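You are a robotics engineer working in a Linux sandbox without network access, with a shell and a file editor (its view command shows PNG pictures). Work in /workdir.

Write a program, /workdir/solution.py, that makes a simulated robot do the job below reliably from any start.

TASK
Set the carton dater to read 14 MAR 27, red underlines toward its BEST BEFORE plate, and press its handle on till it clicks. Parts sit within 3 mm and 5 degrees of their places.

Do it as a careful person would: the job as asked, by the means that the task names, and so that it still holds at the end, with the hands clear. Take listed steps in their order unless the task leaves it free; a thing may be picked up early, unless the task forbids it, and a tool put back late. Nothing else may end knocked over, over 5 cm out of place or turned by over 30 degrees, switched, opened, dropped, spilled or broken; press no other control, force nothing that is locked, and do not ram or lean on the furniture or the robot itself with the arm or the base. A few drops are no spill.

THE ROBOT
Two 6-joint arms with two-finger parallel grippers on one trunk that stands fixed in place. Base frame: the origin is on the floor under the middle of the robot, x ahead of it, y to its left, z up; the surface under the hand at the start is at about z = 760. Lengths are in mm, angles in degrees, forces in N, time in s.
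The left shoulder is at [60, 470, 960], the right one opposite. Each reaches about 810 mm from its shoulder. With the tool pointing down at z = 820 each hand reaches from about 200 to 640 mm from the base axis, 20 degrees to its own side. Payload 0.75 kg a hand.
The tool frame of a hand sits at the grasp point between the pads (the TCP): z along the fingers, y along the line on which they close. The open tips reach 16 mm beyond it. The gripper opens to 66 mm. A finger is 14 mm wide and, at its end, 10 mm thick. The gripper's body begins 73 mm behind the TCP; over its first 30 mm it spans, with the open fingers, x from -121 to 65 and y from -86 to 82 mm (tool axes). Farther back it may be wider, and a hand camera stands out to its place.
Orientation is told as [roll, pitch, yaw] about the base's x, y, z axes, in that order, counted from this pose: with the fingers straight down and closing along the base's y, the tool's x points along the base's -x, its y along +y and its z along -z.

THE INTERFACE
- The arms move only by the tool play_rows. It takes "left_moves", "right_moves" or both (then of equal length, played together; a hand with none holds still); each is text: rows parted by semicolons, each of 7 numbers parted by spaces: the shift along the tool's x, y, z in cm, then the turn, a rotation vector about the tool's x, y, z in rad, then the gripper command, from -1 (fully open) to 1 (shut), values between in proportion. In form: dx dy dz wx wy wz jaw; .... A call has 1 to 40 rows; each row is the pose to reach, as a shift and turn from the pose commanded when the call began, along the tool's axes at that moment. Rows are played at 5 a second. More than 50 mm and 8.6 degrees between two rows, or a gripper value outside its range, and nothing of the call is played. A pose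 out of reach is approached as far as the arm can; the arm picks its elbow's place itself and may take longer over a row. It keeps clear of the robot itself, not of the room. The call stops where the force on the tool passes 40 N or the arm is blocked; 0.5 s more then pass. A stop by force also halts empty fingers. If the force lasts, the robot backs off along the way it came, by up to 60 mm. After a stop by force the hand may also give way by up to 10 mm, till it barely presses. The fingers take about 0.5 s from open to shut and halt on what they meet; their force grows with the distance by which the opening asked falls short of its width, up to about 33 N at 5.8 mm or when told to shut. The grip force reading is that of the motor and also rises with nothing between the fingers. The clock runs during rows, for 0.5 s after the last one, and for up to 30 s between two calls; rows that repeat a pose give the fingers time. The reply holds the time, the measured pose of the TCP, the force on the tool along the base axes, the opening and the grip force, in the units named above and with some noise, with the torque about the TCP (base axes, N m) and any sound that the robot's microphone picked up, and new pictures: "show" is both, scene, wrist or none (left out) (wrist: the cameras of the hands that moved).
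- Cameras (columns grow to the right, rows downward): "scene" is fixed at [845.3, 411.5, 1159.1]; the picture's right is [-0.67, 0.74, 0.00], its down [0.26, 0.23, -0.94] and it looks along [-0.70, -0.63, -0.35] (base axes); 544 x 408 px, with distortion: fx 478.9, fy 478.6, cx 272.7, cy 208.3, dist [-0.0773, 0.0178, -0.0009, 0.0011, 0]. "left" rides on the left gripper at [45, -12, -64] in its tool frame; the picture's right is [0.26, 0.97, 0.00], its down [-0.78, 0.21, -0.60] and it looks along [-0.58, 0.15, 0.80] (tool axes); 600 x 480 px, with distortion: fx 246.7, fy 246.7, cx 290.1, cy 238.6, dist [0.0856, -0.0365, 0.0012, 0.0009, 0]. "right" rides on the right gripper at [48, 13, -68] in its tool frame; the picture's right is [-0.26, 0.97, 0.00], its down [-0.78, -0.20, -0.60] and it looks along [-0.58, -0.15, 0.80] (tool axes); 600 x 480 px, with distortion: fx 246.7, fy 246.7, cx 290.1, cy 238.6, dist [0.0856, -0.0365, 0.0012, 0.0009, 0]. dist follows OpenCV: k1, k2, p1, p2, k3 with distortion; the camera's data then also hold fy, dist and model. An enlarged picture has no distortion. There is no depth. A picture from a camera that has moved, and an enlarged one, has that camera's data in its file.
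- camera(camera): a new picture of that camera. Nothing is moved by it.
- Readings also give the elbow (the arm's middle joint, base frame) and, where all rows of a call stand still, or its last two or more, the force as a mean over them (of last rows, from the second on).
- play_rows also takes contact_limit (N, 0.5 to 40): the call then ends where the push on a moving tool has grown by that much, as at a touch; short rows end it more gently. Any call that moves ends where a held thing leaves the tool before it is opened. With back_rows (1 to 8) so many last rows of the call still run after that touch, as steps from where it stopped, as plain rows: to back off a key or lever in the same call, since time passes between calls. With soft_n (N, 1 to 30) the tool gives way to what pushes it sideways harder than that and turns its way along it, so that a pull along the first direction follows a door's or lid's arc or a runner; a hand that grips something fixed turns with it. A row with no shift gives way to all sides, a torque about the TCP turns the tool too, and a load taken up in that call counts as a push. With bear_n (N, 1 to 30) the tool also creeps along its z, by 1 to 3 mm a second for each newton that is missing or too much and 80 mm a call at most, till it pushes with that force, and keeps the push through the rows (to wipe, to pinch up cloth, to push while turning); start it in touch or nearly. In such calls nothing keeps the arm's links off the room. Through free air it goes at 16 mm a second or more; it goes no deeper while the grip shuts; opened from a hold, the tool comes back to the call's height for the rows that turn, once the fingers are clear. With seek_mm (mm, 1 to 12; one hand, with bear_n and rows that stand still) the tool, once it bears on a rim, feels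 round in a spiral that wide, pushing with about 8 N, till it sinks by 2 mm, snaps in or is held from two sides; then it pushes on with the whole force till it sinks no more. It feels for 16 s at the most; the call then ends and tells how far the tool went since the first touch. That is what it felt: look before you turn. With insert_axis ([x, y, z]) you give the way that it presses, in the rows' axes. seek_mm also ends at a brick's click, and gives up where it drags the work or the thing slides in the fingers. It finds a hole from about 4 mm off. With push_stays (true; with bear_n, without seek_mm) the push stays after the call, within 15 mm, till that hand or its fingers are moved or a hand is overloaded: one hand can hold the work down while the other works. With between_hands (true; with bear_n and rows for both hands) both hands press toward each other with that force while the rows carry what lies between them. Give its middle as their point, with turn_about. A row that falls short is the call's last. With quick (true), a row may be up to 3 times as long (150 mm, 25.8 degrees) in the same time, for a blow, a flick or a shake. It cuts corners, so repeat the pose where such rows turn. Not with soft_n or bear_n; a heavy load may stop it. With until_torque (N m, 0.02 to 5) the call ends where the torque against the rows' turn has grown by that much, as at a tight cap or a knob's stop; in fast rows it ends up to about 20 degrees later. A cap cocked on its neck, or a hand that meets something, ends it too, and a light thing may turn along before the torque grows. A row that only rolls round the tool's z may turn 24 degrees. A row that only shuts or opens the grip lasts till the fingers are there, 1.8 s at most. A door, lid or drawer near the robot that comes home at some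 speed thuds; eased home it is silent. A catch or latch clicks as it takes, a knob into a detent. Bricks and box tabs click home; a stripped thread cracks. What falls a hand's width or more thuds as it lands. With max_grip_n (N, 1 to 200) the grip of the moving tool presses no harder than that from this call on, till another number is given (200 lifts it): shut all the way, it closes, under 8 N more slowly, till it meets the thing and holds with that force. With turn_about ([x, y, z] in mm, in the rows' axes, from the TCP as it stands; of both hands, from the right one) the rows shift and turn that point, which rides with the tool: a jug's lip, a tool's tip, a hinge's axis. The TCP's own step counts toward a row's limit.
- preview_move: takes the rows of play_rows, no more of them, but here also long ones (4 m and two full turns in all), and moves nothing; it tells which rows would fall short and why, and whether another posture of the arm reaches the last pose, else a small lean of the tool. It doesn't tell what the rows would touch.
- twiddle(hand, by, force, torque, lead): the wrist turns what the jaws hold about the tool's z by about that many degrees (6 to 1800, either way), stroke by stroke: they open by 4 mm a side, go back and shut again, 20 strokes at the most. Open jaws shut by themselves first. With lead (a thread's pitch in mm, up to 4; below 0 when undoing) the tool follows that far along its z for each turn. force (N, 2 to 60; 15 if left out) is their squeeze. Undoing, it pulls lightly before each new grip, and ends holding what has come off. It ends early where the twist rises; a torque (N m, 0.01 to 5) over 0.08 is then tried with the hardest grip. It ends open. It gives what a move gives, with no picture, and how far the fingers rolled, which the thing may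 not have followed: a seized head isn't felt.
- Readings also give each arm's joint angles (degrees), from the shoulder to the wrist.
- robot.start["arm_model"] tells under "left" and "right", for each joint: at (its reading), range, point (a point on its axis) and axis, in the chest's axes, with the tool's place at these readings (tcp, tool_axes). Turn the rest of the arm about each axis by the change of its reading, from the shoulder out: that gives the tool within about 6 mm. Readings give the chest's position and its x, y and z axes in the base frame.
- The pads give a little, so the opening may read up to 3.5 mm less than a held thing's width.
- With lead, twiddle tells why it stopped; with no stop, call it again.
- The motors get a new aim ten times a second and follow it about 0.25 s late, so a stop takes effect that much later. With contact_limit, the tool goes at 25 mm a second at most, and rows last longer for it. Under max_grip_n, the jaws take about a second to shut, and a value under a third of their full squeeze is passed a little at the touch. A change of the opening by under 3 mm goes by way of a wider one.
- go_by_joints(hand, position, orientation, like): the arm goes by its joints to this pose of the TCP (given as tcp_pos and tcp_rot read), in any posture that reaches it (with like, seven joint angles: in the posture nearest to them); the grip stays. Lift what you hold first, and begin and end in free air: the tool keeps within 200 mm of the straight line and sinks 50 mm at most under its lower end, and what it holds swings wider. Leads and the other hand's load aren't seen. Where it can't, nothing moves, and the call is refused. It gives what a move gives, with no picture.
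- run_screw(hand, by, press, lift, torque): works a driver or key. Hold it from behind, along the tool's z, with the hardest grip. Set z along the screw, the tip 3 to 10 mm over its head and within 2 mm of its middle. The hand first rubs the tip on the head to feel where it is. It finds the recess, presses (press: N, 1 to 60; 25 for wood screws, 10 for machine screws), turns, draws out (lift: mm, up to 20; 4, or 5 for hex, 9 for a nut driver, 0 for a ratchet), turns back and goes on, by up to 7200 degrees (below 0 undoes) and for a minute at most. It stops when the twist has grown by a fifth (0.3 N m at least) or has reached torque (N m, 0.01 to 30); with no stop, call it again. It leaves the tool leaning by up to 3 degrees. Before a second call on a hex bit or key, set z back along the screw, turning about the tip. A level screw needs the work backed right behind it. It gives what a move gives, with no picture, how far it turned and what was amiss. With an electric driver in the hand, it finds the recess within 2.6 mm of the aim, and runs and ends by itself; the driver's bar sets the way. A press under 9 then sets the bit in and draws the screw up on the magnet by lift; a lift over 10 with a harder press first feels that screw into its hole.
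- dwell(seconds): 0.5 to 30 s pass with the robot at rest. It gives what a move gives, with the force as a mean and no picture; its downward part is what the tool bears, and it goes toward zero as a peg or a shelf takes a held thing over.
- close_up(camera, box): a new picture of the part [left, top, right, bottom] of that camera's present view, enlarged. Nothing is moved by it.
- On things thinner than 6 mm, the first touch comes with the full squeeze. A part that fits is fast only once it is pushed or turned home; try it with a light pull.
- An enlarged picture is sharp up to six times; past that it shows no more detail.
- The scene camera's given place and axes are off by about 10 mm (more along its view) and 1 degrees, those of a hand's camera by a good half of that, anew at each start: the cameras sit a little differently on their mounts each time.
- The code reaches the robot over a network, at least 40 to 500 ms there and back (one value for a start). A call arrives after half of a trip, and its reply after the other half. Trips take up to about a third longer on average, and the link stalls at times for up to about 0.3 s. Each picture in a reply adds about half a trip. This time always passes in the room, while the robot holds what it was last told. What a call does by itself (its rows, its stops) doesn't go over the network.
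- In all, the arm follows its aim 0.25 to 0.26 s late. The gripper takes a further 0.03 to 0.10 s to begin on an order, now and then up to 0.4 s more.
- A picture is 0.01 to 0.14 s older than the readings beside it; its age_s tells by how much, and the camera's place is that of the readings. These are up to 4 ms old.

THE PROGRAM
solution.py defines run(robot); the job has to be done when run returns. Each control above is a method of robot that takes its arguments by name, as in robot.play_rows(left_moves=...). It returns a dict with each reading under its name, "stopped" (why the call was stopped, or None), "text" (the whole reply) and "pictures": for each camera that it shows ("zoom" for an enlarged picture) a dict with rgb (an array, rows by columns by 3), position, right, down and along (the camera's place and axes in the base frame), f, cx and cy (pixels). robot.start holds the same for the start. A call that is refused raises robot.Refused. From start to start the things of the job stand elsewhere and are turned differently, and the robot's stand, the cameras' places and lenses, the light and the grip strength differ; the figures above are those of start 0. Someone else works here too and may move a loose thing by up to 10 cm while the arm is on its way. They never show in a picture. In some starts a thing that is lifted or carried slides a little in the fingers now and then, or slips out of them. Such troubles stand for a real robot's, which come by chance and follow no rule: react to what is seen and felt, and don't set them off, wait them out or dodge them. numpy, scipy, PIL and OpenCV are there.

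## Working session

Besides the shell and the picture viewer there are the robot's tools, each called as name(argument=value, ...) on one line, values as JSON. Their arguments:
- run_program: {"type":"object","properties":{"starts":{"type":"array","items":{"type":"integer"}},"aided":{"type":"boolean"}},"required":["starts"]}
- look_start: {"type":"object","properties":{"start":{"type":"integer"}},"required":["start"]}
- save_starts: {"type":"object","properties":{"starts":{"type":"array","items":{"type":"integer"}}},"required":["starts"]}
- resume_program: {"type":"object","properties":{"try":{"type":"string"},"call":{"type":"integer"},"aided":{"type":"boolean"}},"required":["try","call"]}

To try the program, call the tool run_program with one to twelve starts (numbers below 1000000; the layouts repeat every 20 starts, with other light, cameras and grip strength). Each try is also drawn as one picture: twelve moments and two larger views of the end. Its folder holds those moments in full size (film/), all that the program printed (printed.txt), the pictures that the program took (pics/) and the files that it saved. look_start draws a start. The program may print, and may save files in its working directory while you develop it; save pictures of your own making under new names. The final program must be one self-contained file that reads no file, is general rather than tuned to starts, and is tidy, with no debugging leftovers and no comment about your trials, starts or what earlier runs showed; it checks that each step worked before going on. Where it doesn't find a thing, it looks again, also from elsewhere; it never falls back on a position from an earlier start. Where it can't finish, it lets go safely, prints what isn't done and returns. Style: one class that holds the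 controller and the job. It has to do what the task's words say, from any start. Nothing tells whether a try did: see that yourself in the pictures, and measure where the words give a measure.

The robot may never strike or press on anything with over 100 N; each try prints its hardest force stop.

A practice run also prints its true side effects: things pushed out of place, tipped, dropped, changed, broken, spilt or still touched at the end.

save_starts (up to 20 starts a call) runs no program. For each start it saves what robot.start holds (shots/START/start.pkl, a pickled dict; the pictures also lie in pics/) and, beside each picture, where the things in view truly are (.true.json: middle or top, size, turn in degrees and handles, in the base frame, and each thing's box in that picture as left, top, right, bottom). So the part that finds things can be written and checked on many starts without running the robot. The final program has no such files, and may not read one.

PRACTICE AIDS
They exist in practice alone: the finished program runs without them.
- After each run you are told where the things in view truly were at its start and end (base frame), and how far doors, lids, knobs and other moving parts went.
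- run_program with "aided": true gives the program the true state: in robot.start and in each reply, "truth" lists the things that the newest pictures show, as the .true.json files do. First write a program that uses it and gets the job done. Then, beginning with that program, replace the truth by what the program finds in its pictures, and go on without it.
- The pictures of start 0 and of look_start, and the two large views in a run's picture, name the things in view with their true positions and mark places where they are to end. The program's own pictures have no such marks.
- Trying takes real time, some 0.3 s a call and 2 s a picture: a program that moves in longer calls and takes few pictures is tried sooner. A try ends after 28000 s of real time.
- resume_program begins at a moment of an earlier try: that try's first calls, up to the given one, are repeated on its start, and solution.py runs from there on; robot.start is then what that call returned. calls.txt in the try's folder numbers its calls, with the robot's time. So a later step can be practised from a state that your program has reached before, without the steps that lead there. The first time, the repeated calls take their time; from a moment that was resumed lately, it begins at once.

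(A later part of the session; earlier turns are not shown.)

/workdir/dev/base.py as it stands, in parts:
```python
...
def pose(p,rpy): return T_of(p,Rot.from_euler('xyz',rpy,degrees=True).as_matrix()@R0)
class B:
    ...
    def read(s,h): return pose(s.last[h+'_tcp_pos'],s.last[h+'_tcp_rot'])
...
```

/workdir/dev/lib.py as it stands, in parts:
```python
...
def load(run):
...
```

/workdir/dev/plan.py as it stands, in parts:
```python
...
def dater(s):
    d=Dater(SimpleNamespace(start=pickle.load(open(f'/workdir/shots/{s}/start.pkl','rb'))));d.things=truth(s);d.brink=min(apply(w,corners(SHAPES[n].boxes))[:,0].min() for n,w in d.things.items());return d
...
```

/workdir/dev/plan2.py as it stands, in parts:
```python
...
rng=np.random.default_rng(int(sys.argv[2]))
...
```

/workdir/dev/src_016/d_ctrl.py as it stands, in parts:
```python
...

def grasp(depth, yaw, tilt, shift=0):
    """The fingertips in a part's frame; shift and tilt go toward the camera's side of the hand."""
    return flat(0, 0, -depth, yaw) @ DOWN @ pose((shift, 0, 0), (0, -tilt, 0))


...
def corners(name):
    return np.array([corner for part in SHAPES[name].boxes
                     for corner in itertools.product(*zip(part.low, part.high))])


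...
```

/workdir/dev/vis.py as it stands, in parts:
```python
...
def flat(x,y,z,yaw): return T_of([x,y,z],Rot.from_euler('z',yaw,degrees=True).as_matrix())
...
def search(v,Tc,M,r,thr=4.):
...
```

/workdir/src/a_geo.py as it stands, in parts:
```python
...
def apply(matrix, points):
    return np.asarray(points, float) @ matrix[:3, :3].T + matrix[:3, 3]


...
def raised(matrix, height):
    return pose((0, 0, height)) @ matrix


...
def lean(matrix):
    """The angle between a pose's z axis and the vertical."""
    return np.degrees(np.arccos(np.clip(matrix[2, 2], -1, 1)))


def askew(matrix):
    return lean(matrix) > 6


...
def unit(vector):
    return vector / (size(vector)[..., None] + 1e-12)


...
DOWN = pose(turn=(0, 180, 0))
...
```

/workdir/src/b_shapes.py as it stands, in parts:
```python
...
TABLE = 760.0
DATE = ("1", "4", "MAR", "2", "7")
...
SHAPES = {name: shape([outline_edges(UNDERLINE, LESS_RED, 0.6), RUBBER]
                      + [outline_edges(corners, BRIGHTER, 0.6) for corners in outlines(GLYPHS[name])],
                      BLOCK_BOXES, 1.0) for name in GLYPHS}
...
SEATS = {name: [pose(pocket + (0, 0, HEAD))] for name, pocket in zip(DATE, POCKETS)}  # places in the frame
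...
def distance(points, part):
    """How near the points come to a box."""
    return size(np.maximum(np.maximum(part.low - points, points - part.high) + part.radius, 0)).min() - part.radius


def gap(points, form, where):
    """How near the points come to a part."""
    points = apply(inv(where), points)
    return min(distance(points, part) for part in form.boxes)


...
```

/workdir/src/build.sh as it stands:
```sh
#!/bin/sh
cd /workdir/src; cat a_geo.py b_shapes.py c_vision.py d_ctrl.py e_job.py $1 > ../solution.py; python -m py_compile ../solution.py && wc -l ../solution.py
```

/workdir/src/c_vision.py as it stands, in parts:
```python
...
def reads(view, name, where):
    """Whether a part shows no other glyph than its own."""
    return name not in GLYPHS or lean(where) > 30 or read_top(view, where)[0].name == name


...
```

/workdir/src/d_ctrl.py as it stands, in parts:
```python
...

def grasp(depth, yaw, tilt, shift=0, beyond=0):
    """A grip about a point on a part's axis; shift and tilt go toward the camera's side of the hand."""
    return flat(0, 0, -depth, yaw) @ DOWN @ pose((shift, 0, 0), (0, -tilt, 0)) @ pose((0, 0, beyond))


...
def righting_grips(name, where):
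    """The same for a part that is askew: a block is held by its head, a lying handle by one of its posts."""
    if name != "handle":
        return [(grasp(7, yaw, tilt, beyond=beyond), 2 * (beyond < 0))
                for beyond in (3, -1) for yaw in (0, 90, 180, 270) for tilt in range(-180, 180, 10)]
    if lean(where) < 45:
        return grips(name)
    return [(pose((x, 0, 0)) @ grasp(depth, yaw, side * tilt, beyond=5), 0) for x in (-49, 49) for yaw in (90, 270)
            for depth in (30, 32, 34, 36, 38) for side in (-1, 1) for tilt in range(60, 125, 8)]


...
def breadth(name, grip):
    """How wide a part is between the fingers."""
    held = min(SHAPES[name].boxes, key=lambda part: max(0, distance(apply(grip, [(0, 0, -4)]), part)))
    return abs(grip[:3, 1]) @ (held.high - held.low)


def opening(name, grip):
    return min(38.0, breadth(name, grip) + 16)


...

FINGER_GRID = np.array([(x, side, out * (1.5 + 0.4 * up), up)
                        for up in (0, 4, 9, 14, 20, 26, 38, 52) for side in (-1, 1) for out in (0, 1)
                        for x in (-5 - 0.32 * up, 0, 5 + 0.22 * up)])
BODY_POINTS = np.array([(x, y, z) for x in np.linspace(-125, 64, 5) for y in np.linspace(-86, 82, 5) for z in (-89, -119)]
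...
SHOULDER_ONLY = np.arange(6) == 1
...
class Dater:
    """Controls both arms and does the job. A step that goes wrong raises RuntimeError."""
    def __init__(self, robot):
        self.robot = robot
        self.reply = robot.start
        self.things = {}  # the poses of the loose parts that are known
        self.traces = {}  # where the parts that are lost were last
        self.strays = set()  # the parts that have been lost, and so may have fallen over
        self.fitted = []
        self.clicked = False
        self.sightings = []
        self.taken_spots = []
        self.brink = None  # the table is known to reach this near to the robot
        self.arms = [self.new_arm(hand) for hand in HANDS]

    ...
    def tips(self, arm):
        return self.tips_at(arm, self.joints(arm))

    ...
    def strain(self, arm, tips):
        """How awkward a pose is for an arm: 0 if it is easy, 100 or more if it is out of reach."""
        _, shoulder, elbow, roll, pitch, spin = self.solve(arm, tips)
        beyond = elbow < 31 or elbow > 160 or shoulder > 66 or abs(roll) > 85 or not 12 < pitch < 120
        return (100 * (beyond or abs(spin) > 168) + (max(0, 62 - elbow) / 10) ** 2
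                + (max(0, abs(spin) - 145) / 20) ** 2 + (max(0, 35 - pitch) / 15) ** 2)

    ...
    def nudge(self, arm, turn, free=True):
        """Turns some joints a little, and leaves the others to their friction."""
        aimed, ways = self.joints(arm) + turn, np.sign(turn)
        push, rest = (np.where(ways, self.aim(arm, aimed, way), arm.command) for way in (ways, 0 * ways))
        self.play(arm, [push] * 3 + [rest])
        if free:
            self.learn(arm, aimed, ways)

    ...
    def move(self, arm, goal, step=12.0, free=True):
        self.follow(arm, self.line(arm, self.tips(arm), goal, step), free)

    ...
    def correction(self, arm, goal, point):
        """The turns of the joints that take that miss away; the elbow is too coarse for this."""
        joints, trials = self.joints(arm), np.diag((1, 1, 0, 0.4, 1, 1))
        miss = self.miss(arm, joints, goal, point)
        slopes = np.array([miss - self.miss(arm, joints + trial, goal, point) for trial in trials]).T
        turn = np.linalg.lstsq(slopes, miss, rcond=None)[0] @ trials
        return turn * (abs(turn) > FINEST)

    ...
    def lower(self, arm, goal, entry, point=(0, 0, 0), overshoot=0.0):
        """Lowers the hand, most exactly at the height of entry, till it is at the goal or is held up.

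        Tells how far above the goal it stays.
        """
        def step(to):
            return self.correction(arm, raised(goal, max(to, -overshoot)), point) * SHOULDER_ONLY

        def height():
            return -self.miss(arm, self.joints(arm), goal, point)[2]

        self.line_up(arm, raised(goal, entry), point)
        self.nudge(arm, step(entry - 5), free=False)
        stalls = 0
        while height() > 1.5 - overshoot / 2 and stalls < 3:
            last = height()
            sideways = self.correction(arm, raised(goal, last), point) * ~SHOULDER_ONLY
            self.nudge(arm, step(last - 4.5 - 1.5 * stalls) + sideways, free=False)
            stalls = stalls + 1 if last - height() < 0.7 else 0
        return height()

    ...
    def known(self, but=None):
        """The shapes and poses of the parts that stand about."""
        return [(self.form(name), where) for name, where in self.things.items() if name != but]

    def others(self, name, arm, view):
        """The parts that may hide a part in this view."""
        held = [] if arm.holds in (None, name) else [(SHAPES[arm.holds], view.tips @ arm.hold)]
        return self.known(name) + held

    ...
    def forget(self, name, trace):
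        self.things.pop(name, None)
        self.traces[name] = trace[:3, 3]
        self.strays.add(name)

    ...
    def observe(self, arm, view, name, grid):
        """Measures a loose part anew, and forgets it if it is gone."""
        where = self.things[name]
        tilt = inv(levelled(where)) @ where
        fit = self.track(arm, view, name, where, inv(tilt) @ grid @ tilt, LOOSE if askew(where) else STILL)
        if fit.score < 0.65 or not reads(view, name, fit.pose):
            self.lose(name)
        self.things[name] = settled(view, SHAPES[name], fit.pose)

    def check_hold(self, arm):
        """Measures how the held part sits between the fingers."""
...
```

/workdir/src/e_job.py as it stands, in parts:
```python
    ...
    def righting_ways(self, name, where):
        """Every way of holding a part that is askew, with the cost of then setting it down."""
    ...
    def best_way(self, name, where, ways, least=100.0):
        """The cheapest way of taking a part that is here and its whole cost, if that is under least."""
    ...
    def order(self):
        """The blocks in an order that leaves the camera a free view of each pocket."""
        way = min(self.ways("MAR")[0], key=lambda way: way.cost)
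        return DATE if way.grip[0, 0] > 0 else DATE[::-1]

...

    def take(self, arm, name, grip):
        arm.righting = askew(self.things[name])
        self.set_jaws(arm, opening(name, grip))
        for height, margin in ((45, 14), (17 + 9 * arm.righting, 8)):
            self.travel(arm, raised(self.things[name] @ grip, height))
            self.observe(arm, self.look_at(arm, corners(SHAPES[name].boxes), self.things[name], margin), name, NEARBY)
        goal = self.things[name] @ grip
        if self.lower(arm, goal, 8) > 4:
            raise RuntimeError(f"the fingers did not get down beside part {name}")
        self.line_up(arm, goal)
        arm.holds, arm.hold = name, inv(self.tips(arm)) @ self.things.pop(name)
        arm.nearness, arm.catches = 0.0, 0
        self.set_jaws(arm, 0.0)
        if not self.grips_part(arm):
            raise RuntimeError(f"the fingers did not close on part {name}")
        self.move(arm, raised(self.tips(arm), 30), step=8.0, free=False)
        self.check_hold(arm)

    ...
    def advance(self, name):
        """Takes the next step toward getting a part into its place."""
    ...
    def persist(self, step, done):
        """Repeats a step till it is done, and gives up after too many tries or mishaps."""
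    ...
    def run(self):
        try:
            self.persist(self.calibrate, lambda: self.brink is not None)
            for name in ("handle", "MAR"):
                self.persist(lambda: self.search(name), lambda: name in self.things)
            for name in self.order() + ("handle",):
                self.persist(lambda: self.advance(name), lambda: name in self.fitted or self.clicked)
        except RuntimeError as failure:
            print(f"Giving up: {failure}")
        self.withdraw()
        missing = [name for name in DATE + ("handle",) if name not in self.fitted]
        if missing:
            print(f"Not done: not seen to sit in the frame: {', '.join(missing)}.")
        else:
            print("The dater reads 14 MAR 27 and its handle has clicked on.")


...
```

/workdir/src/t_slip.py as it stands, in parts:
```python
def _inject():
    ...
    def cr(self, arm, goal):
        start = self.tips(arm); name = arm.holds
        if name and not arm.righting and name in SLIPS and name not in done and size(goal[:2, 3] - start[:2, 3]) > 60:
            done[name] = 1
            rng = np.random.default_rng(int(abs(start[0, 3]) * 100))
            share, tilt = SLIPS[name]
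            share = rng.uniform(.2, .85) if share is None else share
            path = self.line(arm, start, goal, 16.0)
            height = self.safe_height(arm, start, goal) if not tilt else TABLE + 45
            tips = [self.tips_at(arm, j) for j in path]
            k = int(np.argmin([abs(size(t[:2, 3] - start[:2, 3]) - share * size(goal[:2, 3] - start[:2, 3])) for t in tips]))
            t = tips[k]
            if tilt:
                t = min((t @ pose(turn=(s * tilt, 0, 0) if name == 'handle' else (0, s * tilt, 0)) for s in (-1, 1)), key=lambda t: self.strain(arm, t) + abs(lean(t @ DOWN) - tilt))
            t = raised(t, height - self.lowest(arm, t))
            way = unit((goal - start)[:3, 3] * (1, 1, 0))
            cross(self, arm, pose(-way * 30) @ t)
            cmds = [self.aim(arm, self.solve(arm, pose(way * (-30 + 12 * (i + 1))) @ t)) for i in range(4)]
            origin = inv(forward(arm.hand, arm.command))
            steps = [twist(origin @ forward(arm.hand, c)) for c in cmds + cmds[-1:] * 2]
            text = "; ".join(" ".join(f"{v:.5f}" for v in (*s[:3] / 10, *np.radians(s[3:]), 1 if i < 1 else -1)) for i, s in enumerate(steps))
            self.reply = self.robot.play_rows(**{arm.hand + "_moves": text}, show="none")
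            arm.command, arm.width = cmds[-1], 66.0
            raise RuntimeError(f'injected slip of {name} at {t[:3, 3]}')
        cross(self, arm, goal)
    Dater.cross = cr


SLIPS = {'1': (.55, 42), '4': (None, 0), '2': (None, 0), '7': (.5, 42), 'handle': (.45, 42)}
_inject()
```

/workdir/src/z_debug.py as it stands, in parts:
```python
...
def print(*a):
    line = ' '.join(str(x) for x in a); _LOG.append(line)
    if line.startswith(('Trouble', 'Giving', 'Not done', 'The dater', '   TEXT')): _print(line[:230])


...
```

View /workdir/runs/018_start12/film.png

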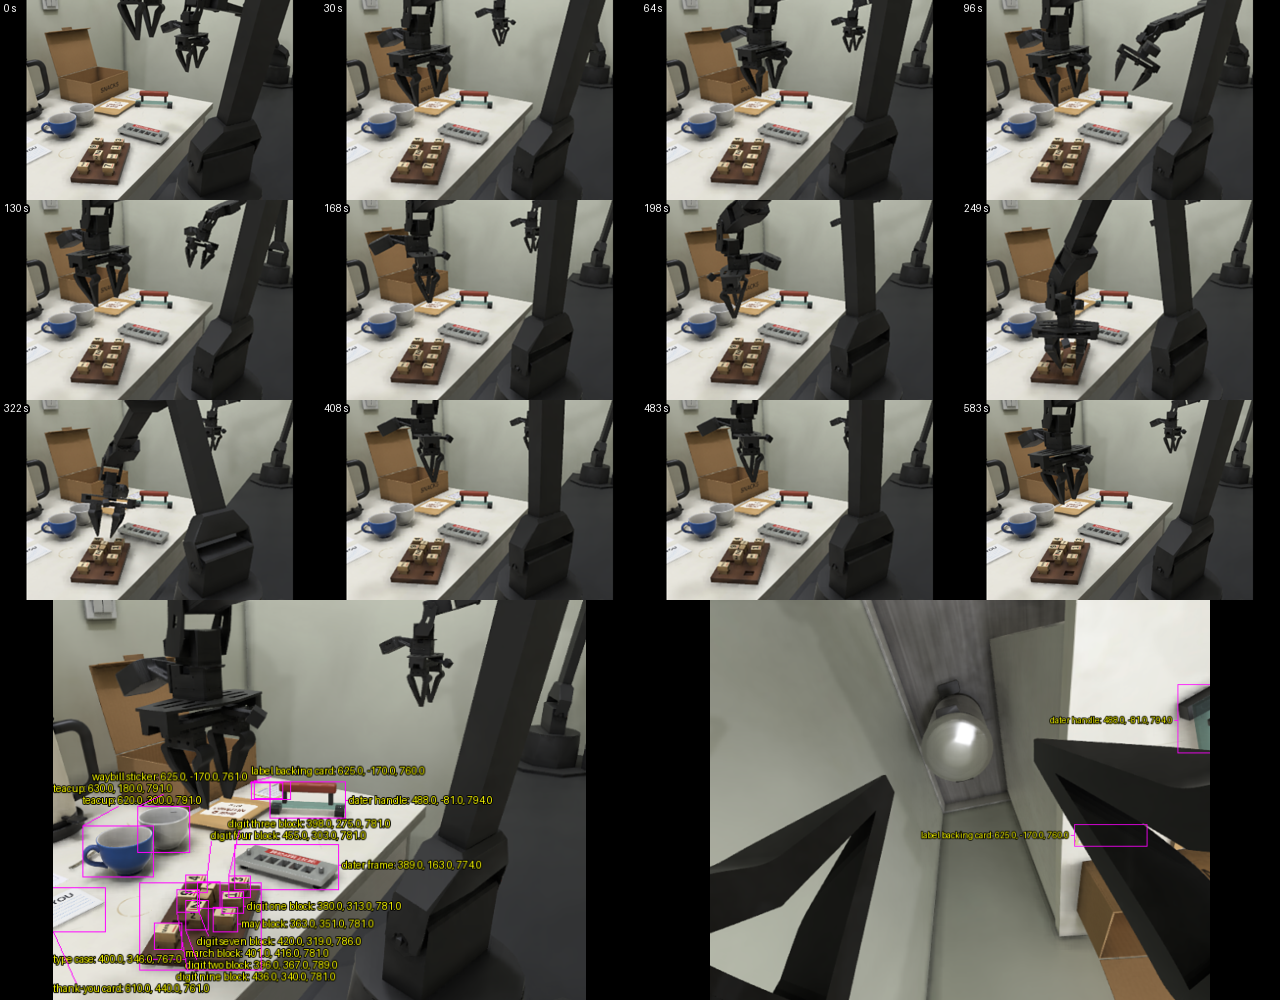

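```bash
cd /workdir; sed -n '109,116p;140,149p' runs/018_start12/log.txt | cut -c1-170; sed -n '151,400p' runs/018_start12/log.txt | grep -v "   nd\|   mv\|track [1-49M]\|recover" | cut -c1-150 | head -40; grep -n "injected" -B5 runs/018_start9/log.txt | cut -c1-200; cat runs/018_start12/calls.txt | sed -n '60,80p' | tr '\n' ';'
```

```text
322.2 >> lower ['left', array([ 422.07,  312.34,  789.61,  -97.41, -132.01,  -16.47]), '.']
   nd 325.1 l d [ 4.64 -3.01 -1.46] err [ 1.05 -0.46 -0.3 ] spin 0.07 
   nd 326.7 l d [-0.89  0.69  0.27] err [-0.26  0.29 -0.32] spin 0.02 
   nd 328.3 l d [ -7.95   4.91 -20.75] err [ 2.16 -0.97  6.54] spin -0.09 ('F', [-3.9, 1.9, 4.9])
   nd 329.9 l d [-1.75  0.48 -3.89] err [ 2.01 -1.14  3.88] spin -0.11 ('F', [-1.8, 1.3, 4.0])
   nd 331.5 l d [-2.12  1.32 -5.3 ] err [ 2.48 -1.4   5.1 ] spin -0.06 ('F', [0.7, -0.1, 9.7])
   nd 333.1 l d [-3.26  2.12 -6.46] err [ 2.19 -0.25  6.49] spin -0.01 ('F', [-1.8, 1.9, 6.4])
   -> 10.109891113214417
360.9 >> lower ['left', array([422.38, 312.53, 790.53, 102.82, 143.06,  -1.79]), '.']
   nd 363.6 l d [ 4.87 -4.31  0.14] err [ 0.13  1.33 -0.04] spin 0.16 
   nd 365.2 l d [-0.48 -1.11  0.  ] err [ 0.68  1.01 -0.  ] spin -0.00 
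   nd 366.8 l d [-0.48 -1.1   0.  ] err [ 0.14 -0.62  0.31] spin -0.16 
   nd 368.4 l d [0.21 0.48 0.  ] err [-0.17 -0.39 -0.1 ] spin -0.63 
   nd 370.0 l d [ -7.91   3.41 -19.36] err [ 1.52 -1.23  4.03] spin 0.64 ('F', [-1.5, 0.7, 3.5])
   nd 371.6 l d [-1.55  1.68 -4.47] err [ 1.65 -1.68  4.37] spin -0.10 ('F', [-1.9, -0.3, 5.3])
   nd 373.3 l d [-2.23  1.89 -5.95] err [ 2.38 -1.78  5.95] spin 0.24 ('F', [-1.9, 0.2, 6.8])
   nd 374.9 l d [-2.75  1.9  -6.94] err [ 3.14 -1.5   7.04] spin -0.13 ('F', [-4.7, 0.9, 8.5])
   -> 7.100474410733568
377.5 >> take ['left', '7', array([ -0.  ,  -0.87,  -6.5 , -90.73,  90.73,  52.38])]
  pic 39 track 7 score 0.61 n 149 moved [-0.39  0.8  -0.13 -2.21  1.48  0.42] at [424.96 306.09 790.4 ] -162.7 lean 78.5
Trouble: part 7 is not where it was expected
384.9 >> search ['7']
390.3 >> seek_fallen ['left', '.', '7']
  pic 41 fallen 7 None
407.6 >> seek_fallen ['left', '.', '7']
  pic 43 fallen 7 score 0.87 n 327 lean 78 at [423.7  305.51 791.63]
407.6 >> take ['left', '7', array([ -0.  ,  -0.87,  -6.5 , -90.73,  90.73,  52.38])]
  pic 44 track 7 score 0.70 n 172 moved [-0.94  2.55 -1.11 -1.63  0.58  1.3 ] at [424.41 306.32 788.91] -163.2 lean 79.9
  pic 45 track 7 score 0.71 n 265 moved [-0.2  -0.91  0.43  1.06 -0.56 -0.85] at [424.67 306.12 789.89] -162.8 lean 78.8
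434.6 >> lower ['left', array([ 422.73,  312.37,  789.47,  -97.37, -132.13,  -16.17]), '.']
   -> 10.504129912663188
Trouble: the fingers did not get down beside part 7
448.2 >> take ['left', '7', array([ -0.  ,  -0.87,  -6.5 , -90.73,  90.73,  52.38])]
  pic 46 track 7 score 0.66 n 163 moved [ 0.3   0.85 -0.13 -0.76  0.14 -1.24] at [424.39 306.   789.02] -163.2 lean 79.6
  pic 47 track 7 score 0.43 n 105 moved [-0.21  1.7  -2.32  0.29 -0.03  0.19] at [423.98 307.93 786.93] -163.1 lean 79.3
Trouble: part 7 is not where it was expected
458.7 >> search ['7']
464.4 >> seek_fallen ['left', '.', '7']
  pic 49 fallen 7 None
482.8 >> seek_fallen ['left', '.', '7']
  pic 51 fallen 7 score 0.88 n 330 lean 78 at [423.63 305.42 791.42]
482.8 >> take ['left', '7', array([ -0.  ,  -0.87,  -6.5 , -90.73,  90.73,  52.38])]
  pic 52 track 7 score 0.71 n 177 moved [-0.77  2.44 -0.94 -1.61  0.31  0.14] at [424.23 306.04 788.84] -163.2 lean 79.8
  pic 53 track 7 score 0.68 n 209 moved [-0.34 -0.99  0.25  0.95  0.12  0.1 ] at [424.58 306.07 789.85] -163.3 lean 78.9
509.4 >> lower ['left', array([ 422.7 ,  312.34,  789.45,  -97.91, -131.67,  -16.34]), '.']
   -> 11.02110779481302
Trouble: the fingers did not get down beside part 7
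532.2 >> take ['left', '7', array([ -0.  ,  -0.87,  -6.5 , -90.73,  90.73,  52.38])]
  pic 54 track 7 score 0.70 n 216 moved [ 0.32  0.43  0.12 -0.58  0.55  1.4 ] at [424.33 305.79 789.45] -163.6 lean 79.5
  pic 55 track 7 score 0.74 n 245 moved [-0.43 -0.51 -0.14  0.92 -0.98 -1.24] at [424.66 306.13 789.94] -162.8 lean 78.5
538.2 >> lower ['left', array([ 422.73,  312.39,  789.49,  -97.56, -132.3 ,  -16.08]), '.']
   -> 10.539856037711957
Trouble: the fingers did not get down beside part 7
558.3 >> take ['left', '7', array([ -0.  ,  -0.87,  -6.5 , -90.73,  90.73,  52.38])]
  pic 56 track 7 score 0.70 n 215 moved [-0.26  0.58  0.07 -0.73  0.58  2.01] at [424.96 306.04 789.39] -163.0 lean 79.3
  pic 57 track 7 score 0.67 n 207 moved [ 0.63 -1.    0.21  0.34 -0.31 -1.34] at [424.33 305.82 790.38] -163.0 lean 78.9
564.8 >> lower ['left', array([ 422.41,  312.08,  789.99,  -97.58, -132.29,  -17.27]), '.']
   -> 10.020470431975241
72-   nd 258.9 l d [-1.25  0.78  0.27] err [-0.35  0.14 -0.35] spin 0.03 
73-   mv 263.0 l 6 d [ 0. -0. 30.] err [-0.77  0.37 -3.  ] dq [ 0.02  0.38 -0.01 -0.15 -0.06  0.16] ('F', [0.4, -1.2, -0.5])
74-  pic 26 track 7 score 1.00 n 207 moved [ 0.54 -0.36  0.01 -0.48 -0.1  -0.3 ] at [371.47 155.51 824.72] -101.2 lean 0.7
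75-263.0 >> insert ['left']
76-   mv 270.0 l 21 d [-25.   -94.98  12.58] err [-0.32 -2.7   1.71] dq [-0.1  -0.04 -0.36 -0.16 -0.05 -0.  ] 
77:Trouble: injected slip of 7 at [338.45  31.94 826.45]
60 232.1 s play_rows;61 236.1 s play_rows;62 236.4 s close_up;63 239.3 s play_rows;64 239.6 s close_up;65 242.5 s play_rows;66 244.1 s play_rows;67 245.7 s play_rows;68 247.2 s play_rows;69 248.9 s play_rows;70 250.4 s play_rows;71 252.1 s play_rows;72 253.6 s play_rows;73 255.2 s play_rows;74 256.8 s play_rows;75 258.4 s play_rows;76 261.0 s play_rows;77 261.3 s close_up;78 265.9 s play_rows;79 268.1 s play_rows;80 270.1 s play_rows;
```

```bash
cd /workdir/dev; cat > t47.py <<'E'
from plan import *
import re
np.set_printoptions(precision=1)
T={'1':flat(380,313.5,796,-59),'4':flat(454.5,303,796,-62),'9':flat(436,340,796,-65),'3':flat(398,275.5,796,-68)}
L=open('/workdir/runs/018_start12/log.txt').read().split('\n')
def finger(w,hw,th):
    return np.array([(x,s*(w/2+o*max(th,1.5+.4*u)),-u) for u in np.arange(0,25,1.) for s in(-1,1) for o in np.linspace(0,1,6) for x in np.linspace(-max(hw,5+.32*u),max(hw,5+.22*u),9)])
for i,l in enumerate(L):
    if '>> lower' in l and i>82:
        v=np.array([float(x) for x in re.search(r'array\(\[(.*?)\]',l).group(1).split(',')]);g=pose(v[:3],v[3:])
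        h=float(next(x for x in L[i:] if x.startswith('   ->')).split()[-1])
        out=[]
        for hw,th in((0,0),(7,0),(7,5),(7,10)):
            P=apply(g,finger(36.2,hw,th));r=None
            for z in np.arange(20,-1,-.5):
                hit=[k for k,w in T.items() if gap(P+(0,0,z),SHAPES[k],w)<0]
                if hit: r=(float(z),hit);break
            out.append(r or 'free %.1f'%min(gap(P,SHAPES[k],w) for k,w in T.items()))
        print('stall %.1f lean %.0f'%(h,lean(g@DOWN)),out)
E
python t47.py; python - <<'E'
import pickle
s=pickle.load(open('/workdir/shots/0/start.pkl','rb'));print(s.keys());print({k:v for k,v in s['arm_model']['left'].items() if k!='joints'} if isinstance(s['arm_model']['left'],dict) else '')
E
```

```text
stall 10.1 lean 19 [(0.5, ['4']), (0.5, ['4']), (0.5, ['4']), (3.5, ['1'])]
stall 11.9 lean 20 [(2.0, ['4']), (2.0, ['4']), (2.0, ['4']), (5.0, ['1'])]
stall 7.1 lean 4 ['free 3.3', 'free 3.2', 'free 2.1', (5.5, ['1'])]
stall 10.5 lean 19 [(1.0, ['4']), (1.0, ['4']), (1.5, ['4']), (3.5, ['1'])]
stall 11.0 lean 19 [(1.5, ['4']), (1.5, ['4']), (1.5, ['4']), (4.0, ['4'])]
stall 10.5 lean 19 [(1.0, ['4']), (1.0, ['4']), (1.0, ['4']), (3.5, ['1'])]
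stall 10.0 lean 19 [(0.5, ['4']), (0.5, ['4']), (0.5, ['4']), (3.5, ['1'])]
dict_keys(['stopped', 'text', 'clock', 'left_tcp_pos', 'left_tcp_rot', 'left_wrist_force', 'left_torque', 'left_grip_width', 'left_grip_force', 'left_joint angles', 'left_elbow', 'right_tcp_pos', 'right_tcp_rot', 'right_wrist_force', 'right_torque', 'right_grip_width', 'right_grip_force', 'right_joint angles', 'right_elbow', 'chest position', 'chest axes', 'pictures', 'arm_model'])
{'at': [61.68, 25.29, 0.0, 55.15, 0.04, 100.28, 61.57], 'range': [[-175.0, 175.0], [-104.0, 70.0], [0.0, 0.0], [2.0, 178.0], [-175.0, 175.0], [-105.0, 126.0], [-175.0, 175.0]], 'point': [[60.0, 470.0, -48.1], [60.0, 470.0, 0.0], [60.0, 470.0, 0.0], [146.3, 309.8, 245.8], [239.9, 136.2, 279.1], [286.7, 49.4, 295.7], [286.0, 50.5, 190.9]], 'axis': [[0.0, 0.0, -1.0], [0.8803, 0.4744, 0.0], [0.0, 0.0, 0.0], [0.8803, 0.4744, 0.0], [-0.4678, 0.8681, -0.1662], [0.8804, 0.4743, -0.0007], [0.0065, -0.0106, 0.9999]], 'slides': [False, False, False, False, False, False, False], 'tcp': [285.5, 51.5, 95.9], 'tool_axes': [[-1.0, 0.0011, 0.0057], [0.0012, 0.9999, 0.0106], [-0.0057, 0.0106, -0.9999]]}
```

```bash
cd /workdir/src; python - <<'E'
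def sub(f,a,b):
    s=open(f).read(); assert s.count(a)==1,(f,a); open(f,'w').write(s.replace(a,b))
f='d_ctrl.py'
sub(f,'''        return [(grasp(7, yaw, tilt, beyond=beyond), 2 * (beyond < 0))
                for beyond in (3, -1) for yaw in (0, 90, 180, 270) for tilt in range(-180, 180, 10)]
''','''        by_head = [grasp(7, yaw, tilt) for yaw in (0, 90, 180, 270) for tilt in range(-180, 180, 10)]
        by_ends = [flat(0, 0, -15.5, yaw) @ pose(turn=(roll, 0, 0)) for yaw in range(0, 360, 15) for roll in (-90, 90)]
        return [(grip @ pose((0, 0, beyond)), 2 * (beyond < 0)) for grip in by_head + by_ends for beyond in (3, -1)]
''')
sub(f,'a block is held by its head, a lying handle by one of its posts."""','a block is held by its head or its ends, a lying handle by a post."""')
sub(f,'''def grasp(depth, yaw, tilt, shift=0, beyond=0):
    """A grip about a point on a part's axis; shift and tilt go toward the camera's side of the hand."""
    return flat(0, 0, -depth, yaw) @ DOWN @ pose((shift, 0, 0), (0, -tilt, 0)) @ pose((0, 0, beyond))
''','''def grasp(depth, yaw, tilt, shift=0):
    """A grip at a depth under a part's top; shift and tilt go toward the camera's side of the hand."""
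    return flat(0, 0, -depth, yaw) @ DOWN @ pose((shift, 0, 0), (0, -tilt, 0))
''')
sub(f,'''    return [(pose((x, 0, 0)) @ grasp(depth, yaw, side * tilt, beyond=5), 0) for x in (-49, 49) for yaw in (90, 270)
            for depth in (30, 32, 34, 36, 38) for side in (-1, 1) for tilt in range(60, 125, 8)]
''','''    return [(pose((x, 0, 0)) @ grasp(depth, yaw, side * tilt) @ pose((0, 0, 4)), 0)
            for x in (-49, 49) for yaw in (90, 270) for depth in (31, 32.5, 34, 35.5)
            for side in (-1, 1) for tilt in (68, 72, 80, 90, 100, 110, 120)]
''')
sub(f,'''    held = min(SHAPES[name].boxes, key=lambda part: max(0, distance(apply(grip, [(0, 0, -4)]), part)))
    return abs(grip[:3, 1]) @ (held.high - held.low)
''','''    return grip[:3, 1] ** 2 @ ((9.3, 19.7, 19.2) if name == "handle" else (20.2, 26.2, 31.0))
''')
sub(f,'''    return min(38.0, breadth(name, grip) + 16)
''','''    """How far the fingers open around a part; a fallen block may have little room beside it."""
    return breadth(name, grip) + (17 if name == "handle" else 12 if lean(grip @ DOWN) < 37 else 9)
''')
sub(f,'''FINGER_GRID = np.array([(x, side, out * (1.5 + 0.4 * up), up)
                        for up in (0, 4, 9, 14, 20, 26, 38, 52) for side in (-1, 1) for out in (0, 1)
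                        for x in (-5 - 0.32 * up, 0, 5 + 0.22 * up)])''','''FINGER_GRID = np.array([(x, side, out * max(10, 1.5 + 0.4 * up), up)
                        for up in (0, 4, 9, 14, 20, 26, 38, 52) for side in (-1, 1) for out in (0, 1)
                        for x in (-max(7, 5 + 0.32 * up), 0, max(7, 5 + 0.22 * up))])''')
sub(f,'''        if fit.score < 0.65 or not reads(view, name, fit.pose):''','''        if fit.score < (0.5 if askew(where) else 0.65) or not reads(view, name, fit.pose):''')
sub(f,'''            last = height()
            sideways = self.correction(arm, raised(goal, last), point) * ~SHOULDER_ONLY
            self.nudge(arm, step(last - 4.5 - 1.5 * stalls) + sideways, free=False)
''','''            last = height()
            level = last if arm.holds else max(0, last - 4.5)  # a held part is led by its hole
            sideways = self.correction(arm, raised(goal, level), point) * ~SHOULDER_ONLY
            self.nudge(arm, step(last - 4.5 - 1.5 * stalls) + sideways, free=False)
''')
sub(f,'''        self.fitted = []
''','''        self.attempts = {name: [] for name in SEATS}  # the closing axes with which a part was not got hold of
        self.fitted = []
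''')
f='e_job.py'
sub(f,'''        if self.lower(arm, goal, 8) > 4:''','''        if self.lower(arm, goal, 17 if arm.righting and name == "handle" else 8) > 4:''')
sub(f,'''        self.move(arm, raised(self.tips(arm), 30), step=8.0, free=False)
''','''        self.attempts[name].clear()
        self.move(arm, raised(self.tips(arm), 30), step=8.0, free=False)
''')
sub(f,'''        else:
            where = self.things[name]
            way = self.best_way(name, where, self.righting_ways(name, where) if askew(where) else self.ways(name)[0])[0]
            if way is None:
                self.forget(name, where)
                raise RuntimeError(f"part {name} cannot be taken where it is")
            self.take(way.arm, name, way.grip)
''','''        else:
            self.fetch(name)

    def set_type(self, order):
        """Goes on with the block in hand or the next one; one that is hard to take waits for the others."""
        held = [arm.holds for arm in self.arms if arm.holds]
        waiting = sorted((name for name in order if name not in self.fitted), key=lambda name: len(self.attempts[name]) // 2)
        self.advance((held + waiting)[0])
''')
sub(f,'''    def take(self, arm, name, grip):''','''    def fetch(self, name):
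        """Takes a part in the best way, avoiding those that have failed."""
        where = self.things[name]
        ways = self.righting_ways(name, where) if askew(where) else self.ways(name)[0]
        for way in ways:
            way.cost += 6 * sum(abs(way.grip[:3, 1] @ axis) > 0.9 for axis in self.attempts[name])
        way = self.best_way(name, where, ways)[0]
        self.attempts[name].append(way.grip[:3, 1] if way else np.zeros(3))
        if way is None:
            self.forget(name, where)
            self.search(name)
            raise RuntimeError(f"part {name} cannot be taken where it is")
        self.take(way.arm, name, way.grip)

    def take(self, arm, name, grip):''')
sub(f,'''            for name in self.order() + ("handle",):
                self.persist(lambda: self.advance(name), lambda: name in self.fitted or self.clicked)
''','''            order = self.order()
            for count in range(len(DATE)):
                self.persist(lambda: self.set_type(order), lambda: len(self.fitted) > count)
            self.persist(lambda: self.advance("handle"), lambda: self.clicked)
''')
f='t_slip.py'
sub(f,"name in SLIPS and name not in done and size","SLIPS.get(name) and size")
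sub(f,"            done[name] = 1\n","")
sub(f,"share, tilt = SLIPS[name]\n            share = rng.uniform(.2, .85) if share is None else share","tilt = SLIPS[name].pop(0)\n            share = rng.uniform(.1, .9)")
sub(f,"if not tilt else TABLE + 45","if not tilt else TABLE + 10")
sub(f,"            t = tips[k]\n","""            t = tips[k]
            if tilt:
                def room(t): return min(gap(apply(t @ arm.hold, corners(SHAPES[name].boxes)) * (1, 1, 0) + (0, 0, TABLE + 10), *o) for o in self.known())
                t = max((pose((x, y, 0)) @ t for t in tips[::3] for x in (-40, 0, 40) for y in (-60, 0, 60) if 330 < t[0, 3] + x < 440 and abs(t[1, 3] + y) < 280 and self.strain(arm, pose((x, y, 0)) @ t) < 5), key=lambda t: min(room(t), 75) + rng.random())
""")
sub(f,"way = unit((goal - start)[:3, 3] * (1, 1, 0))","way = unit((goal - start)[:3, 3] * (1, 1, 0)) * (not tilt)")
sub(f,"SLIPS = {'1': (.55, 42), '4': (None, 0), '2': (None, 0), '7': (.5, 42), 'handle': (.45, 42)}","""    search = Dater.search

    def se(self, name):
        try:
            search(self, name)
        except RuntimeError as e:
            if 'not found' not in str(e): raise
            print('Trouble: skipping', name); self.fitted.append(name); self.clicked = name == 'handle'
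    Dater.search = se


SLIPS = {'1': [42], '4': [0], 'MAR': [0], '2': [0], '7': [42], 'handle': [42]}""")
s=open(f).read().replace("    Dater.cross = cr\n\n\n    search","    Dater.cross = cr\n    search");open(f,'w').write(s)
E
./build.sh "z_debug.py t_slip.py"; cd ../dev; cat > t48.py <<'E'
from plan import *
D=pickle.load(open('/workdir/runs/018_start12/dbg.pkl','rb'));d=dater(12);d.things=dict([v for v in D['views'] if v['n']==34][0]['things'])
w=d.things['7'];t0=time.time();ways=d.righting_ways('7',w);way,c=d.best_way('7',w,ways);print(c,way and way.grip[:3,1],way and lean(w@way.grip@DOWN),time.time()-t0)
E
export OMP_NUM_THREADS=1 OPENBLAS_NUM_THREADS=1; python t48.py; (timeout 200 python plan2.py b 0 8 >o1.txt 2>&1 &);  timeout 200 python plan2.py h 0 9| sed 's/ room -.//; s/pick/p/g'; sleep 50; cat o1.txt| sed 's/ room -.//; s/pick/p/g'
```

```text
1645 ../solution.py
50.02138269030533 [-1.  0.  0.] 2.7871126200454945 1.6038434505462646
2 (99, 0, 0) [ 409. -198.]: r p 3.4 lean 26 grip 72 put [380.   0.] part 11 tool 60 c 13.1 | UP 2s
11 (99, 0, 0) [ 388. -179.]: r p 3.4 lean 26 grip 72 put [289.   0.] part 11 tool 60 c 13.1 | UP 3s
3 (99, 0, 0) [365. -33.]: r p 3.4 lean 26 grip 72 put [290.   0.] part 11 tool 60 c 13.1 | UP 4s
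15 (99, 0, 0) [417. -76.]: r p 3.9 lean 26 grip 72 put [ 435. -240.] part 11 tool 60 c 13.1 | UP 3s
0 (99, 0, 0) [ 338. -294.]: r p 3.4 lean 26 grip 72 put [356. -80.] part 11 tool 60 c 13.1 | UP 3s
13 (99, 0, 0) [ 413. -173.]: r p 18.4 lean 26 grip 72 put [ 444. -240.] part 11 tool 60 c 28.1 | UP 2s
4 (99, 0, 0) [ 445. -283.]: r p 18.4 lean 26 grip 72 put [ 387. -180.] part 11 tool 60 c 13.1 | UP 3s
19 (-99, 0, 0) [ 306. -138.]: r p 4.9 lean 26 grip 72 put [261. -80.] part 11 tool 60 c 13.1 | UP 4s
8 (-99, 0, 0) [ 388. -152.]: r p 18.4 lean 26 grip 72 put [ 377. -140.] part 11 tool 60 c 13.1 | UP 3s
2 (-82, 0, 0) [441. -48.]: r p 22.5 lean 42 grip 39 put [360.   0.] part 10 tool 29 c 2.8 | UP 10s
11 (82, 0, 0) [398. -53.]: r p 2.6 lean 21 grip 60 put [269.   0.] part 10 tool 50 c 7.7 | UP 9s
3 (0, -82, 0) [414. 168.]: l p 16.5 lean 22 grip 60 put [270.   0.] part 10 tool 50 c 7.7 | UP 9s
15 (-82, 0, 0) [478.  51.]: l p 16.9 lean 21 grip 60 put [315.  80.] part 10 tool 50 c 7.7 | UP 6s
0 (0, 82, 0) [390. -94.]: r p 0.9 lean 7 grip 90 put [336. -40.] part 82 tool 7 c 0.9 | r p 5.5 lean 42 grip 39 put [336. -40.] part 10 tool 29 c 2.8 | UP 34s
```

run_program(starts=[10,18])

```text
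start 10: the program crashed; ended at 200 s after 64 calls; force stops 0; side effects: type is still touched; picture: runs/019_start10/film.png
truly, at the start (base frame, mm): dater frame middle [423.0, -90.0, 774.0], turned -78.0 degrees; digit seven block middle [332.0, 251.0, 781.0], turned -59.0 degrees; digit one block middle [374.0, 179.0, 781.0], turned -59.0 degrees; march block middle [385.0, 283.0, 781.0], turned -59.0 degrees; digit two block middle [406.0, 247.0, 781.0], turned -59.0 degrees; digit four block middle [449.0, 174.0, 781.0], turned -59.0 degrees; dater handle middle [343.0, -272.0, 794.0], turned -29.0 degrees; may block middle [353.0, 215.0, 781.0], turned -59.0 degrees; digit three block middle [396.0, 143.0, 781.0], turned -59.0 degrees; digit nine block middle [428.0, 210.0, 781.0], turned -59.0 degrees; type case middle [390.0, 213.0, 767.0], turned -59.0 degrees; sealed nutmeg pouch middle [575.0, -135.0, 767.0]; teacup middle [570.0, 150.0, 791.0], turned 60.0 degrees; waybill sticker middle [575.0, -320.0, 761.0], turned -94.0 degrees; label backing card middle [575.0, -320.0, 760.0], turned -94.0 degrees; teacup middle [580.0, 30.0, 791.0], turned -70.0 degrees
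truly, at the end (base frame, mm): dater frame middle [423.0, -90.0, 774.0], turned -78.0 degrees; digit seven block middle [333.0, 250.0, 810.0], turned -59.0 degrees; digit one block middle [374.0, 179.0, 781.0], turned -59.0 degrees; march block middle [385.0, 283.0, 781.0], turned -59.0 degrees; digit two block middle [406.0, 247.0, 781.0], turned -59.0 degrees; digit four block middle [449.0, 174.0, 781.0], turned -59.0 degrees; dater handle middle [343.0, -272.0, 794.0], turned -29.0 degrees; may block middle [353.0, 215.0, 781.0], turned -59.0 degrees; type case middle [390.0, 213.0, 767.0], turned -59.0 degrees; digit nine block middle [428.0, 210.0, 781.0], turned -59.0 degrees; digit three block middle [396.0, 143.0, 781.0], turned -59.0 degrees; thank-you card middle [560.0, 290.0, 761.0], turned -95.0 degrees; teacup middle [570.0, 150.0, 791.0], turned 60.0 degrees; waybill sticker middle [575.0, -320.0, 761.0], turned -94.0 degrees; label backing card middle [575.0, -320.0, 760.0], turned -94.0 degrees; teacup middle [580.0, 30.0, 791.0], turned -70.0 degrees
Traceback (most recent call last):
  File "solution.py", line 1595, in run
    _run(robot)
    ~~~~^^^^^^^
  File "solution.py", line 1495, in run
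    Dater(robot).run()
    ~~~~~~~~~~~~~~~~^^
  File "solution.py", line 1482, in run
    self.persist(lambda: self.set_type(order), lambda: len(self.fitted) > count)
    ~~~~~~~~~~~~^^^^^^^^^^^^^^^^^^^^^^^^^^^^^^^^^^^^^^^^^^^^^^^^^^^^^^^^^^^^^^^^
  File "solution.py", line 1457, in persist
    step()
    ~~~~^^
  File "solution.py", line 1482, in <lambda>
    self.persist(lambda: self.set_type(order), lambda: len(self.fitted) > count)
                         ~~~~~~~~~~~~~^^^^^^^
  File "solution.py", line 1447, in set_type
    self.advance((held + waiting)[0])
    ~~~~~~~~~~~~^^^^^^^^^^^^^^^^^^^^^
  File "solution.py", line 1437, in advance
    (self.insert if fits and not holder.righting else self.put_down)(holder)
    ~~~~~~~~~~~~~~~~~~~~~~~~~~~~~~~~~~~~~~~~~~~~~~~~~~~~~~~~~~~~~~~~^^^^^^^^
  File "solution.py", line 1558, in w
    r = g(self, *a, **k)
  File "solution.py", line 1332, in put_down
    name, where = arm.holds, self.choose_spot(arm)
                             ~~~~~~~~~~~~~~~~^^^^^
  File "solution.py", line 1558, in w
    r = g(self, *a, **k)
  File "solution.py", line 1254, in choose_spot
    spots = spots[:14] + spots[14::6] * arm.righting
                         ~~~~~~~~~~~~~^~~~~~~~~~~~~~
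TypeError: can't multiply sequence by non-int of type 'numpy.bool'

start 18: the program crashed; ended at 203 s after 68 calls; force stops 0; side effects: type is still touched; picture: runs/019_start18/film.png
truly, at the start (base frame, mm): dater frame middle [375.0, -170.0, 774.0], turned 73.0 degrees; digit seven block middle [323.0, 243.0, 781.0], turned -107.0 degrees; digit one block middle [299.0, 163.0, 781.0], turned -107.0 degrees; march block middle [382.0, 226.0, 781.0], turned -107.0 degrees; digit two block middle [371.0, 185.0, 781.0], turned -107.0 degrees; digit four block middle [347.0, 105.0, 781.0], turned -107.0 degrees; dater handle middle [404.0, 0.0, 794.0], turned -176.0 degrees; digit nine block middle [359.0, 145.0, 781.0], turned -107.0 degrees; digit three block middle [287.0, 122.0, 781.0], turned -107.0 degrees; may block middle [311.0, 203.0, 781.0], turned -107.0 degrees; type case middle [335.0, 174.0, 767.0], turned -107.0 degrees; sealed nutmeg pouch middle [575.0, -135.0, 767.0]; teacup middle [570.0, 150.0, 791.0], turned 60.0 degrees; teacup middle [580.0, 30.0, 791.0], turned -70.0 degrees; thank-you card middle [560.0, 290.0, 761.0], turned -95.0 degrees; waybill sticker middle [575.0, -320.0, 761.0], turned -94.0 degrees
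truly, at the end (base frame, mm): dater frame middle [375.0, -170.0, 774.0], turned 73.0 degrees; digit seven block middle [323.0, 243.0, 810.0], turned -106.0 degrees; digit one block middle [299.0, 163.0, 781.0], turned -106.0 degrees; march block middle [382.0, 226.0, 781.0], turned -106.0 degrees; digit two block middle [370.0, 186.0, 781.0], turned -106.0 degrees; digit four block middle [346.0, 105.0, 781.0], turned -106.0 degrees; dater handle middle [404.0, 0.0, 794.0], turned -176.0 degrees; may block middle [311.0, 203.0, 781.0], turned -106.0 degrees; type case middle [334.0, 174.0, 767.0], turned -106.0 degrees; digit nine block middle [358.0, 145.0, 781.0], turned -106.0 degrees; digit three block middle [287.0, 122.0, 781.0], turned -106.0 degrees; thank-you card middle [560.0, 290.0, 761.0], turned -95.0 degrees; teacup middle [570.0, 150.0, 791.0], turned 60.0 degrees; waybill sticker middle [575.0, -320.0, 761.0], turned -94.0 degrees; label backing card middle [575.0, -320.0, 760.0], turned -94.0 degrees; teacup middle [580.0, 30.0, 791.0], turned -70.0 degrees
Traceback (most recent call last):
  File "solution.py", line 1595, in run
    _run(robot)
    ~~~~^^^^^^^
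  File "solution.py", line 1495, in run
    Dater(robot).run()
    ~~~~~~~~~~~~~~~~^^
  File "solution.py", line 1482, in run
    self.persist(lambda: self.set_type(order), lambda: len(self.fitted) > count)
    ~~~~~~~~~~~~^^^^^^^^^^^^^^^^^^^^^^^^^^^^^^^^^^^^^^^^^^^^^^^^^^^^^^^^^^^^^^^^
  File "solution.py", line 1457, in persist
    step()
    ~~~~^^
  File "solution.py", line 1482, in <lambda>
    self.persist(lambda: self.set_type(order), lambda: len(self.fitted) > count)
                         ~~~~~~~~~~~~~^^^^^^^
  File "solution.py", line 1447, in set_type
    self.advance((held + waiting)[0])
    ~~~~~~~~~~~~^^^^^^^^^^^^^^^^^^^^^
  File "solution.py", line 1437, in advance
    (self.insert if fits and not holder.righting else self.put_down)(holder)
    ~~~~~~~~~~~~~~~~~~~~~~~~~~~~~~~~~~~~~~~~~~~~~~~~~~~~~~~~~~~~~~~~^^^^^^^^
  File "solution.py", line 1558, in w
    r = g(self, *a, **k)
  File "solution.py", line 1332, in put_down
    name, where = arm.holds, self.choose_spot(arm)
                             ~~~~~~~~~~~~~~~~^^^^^
  File "solution.py", line 1558, in w
    r = g(self, *a, **k)
  File "solution.py", line 1254, in choose_spot
    spots = spots[:14] + spots[14::6] * arm.righting
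                         ~~~~~~~~~~~~~^~~~~~~~~~~~~~
TypeError: can't multiply sequence by non-int of type 'numpy.bool'
```

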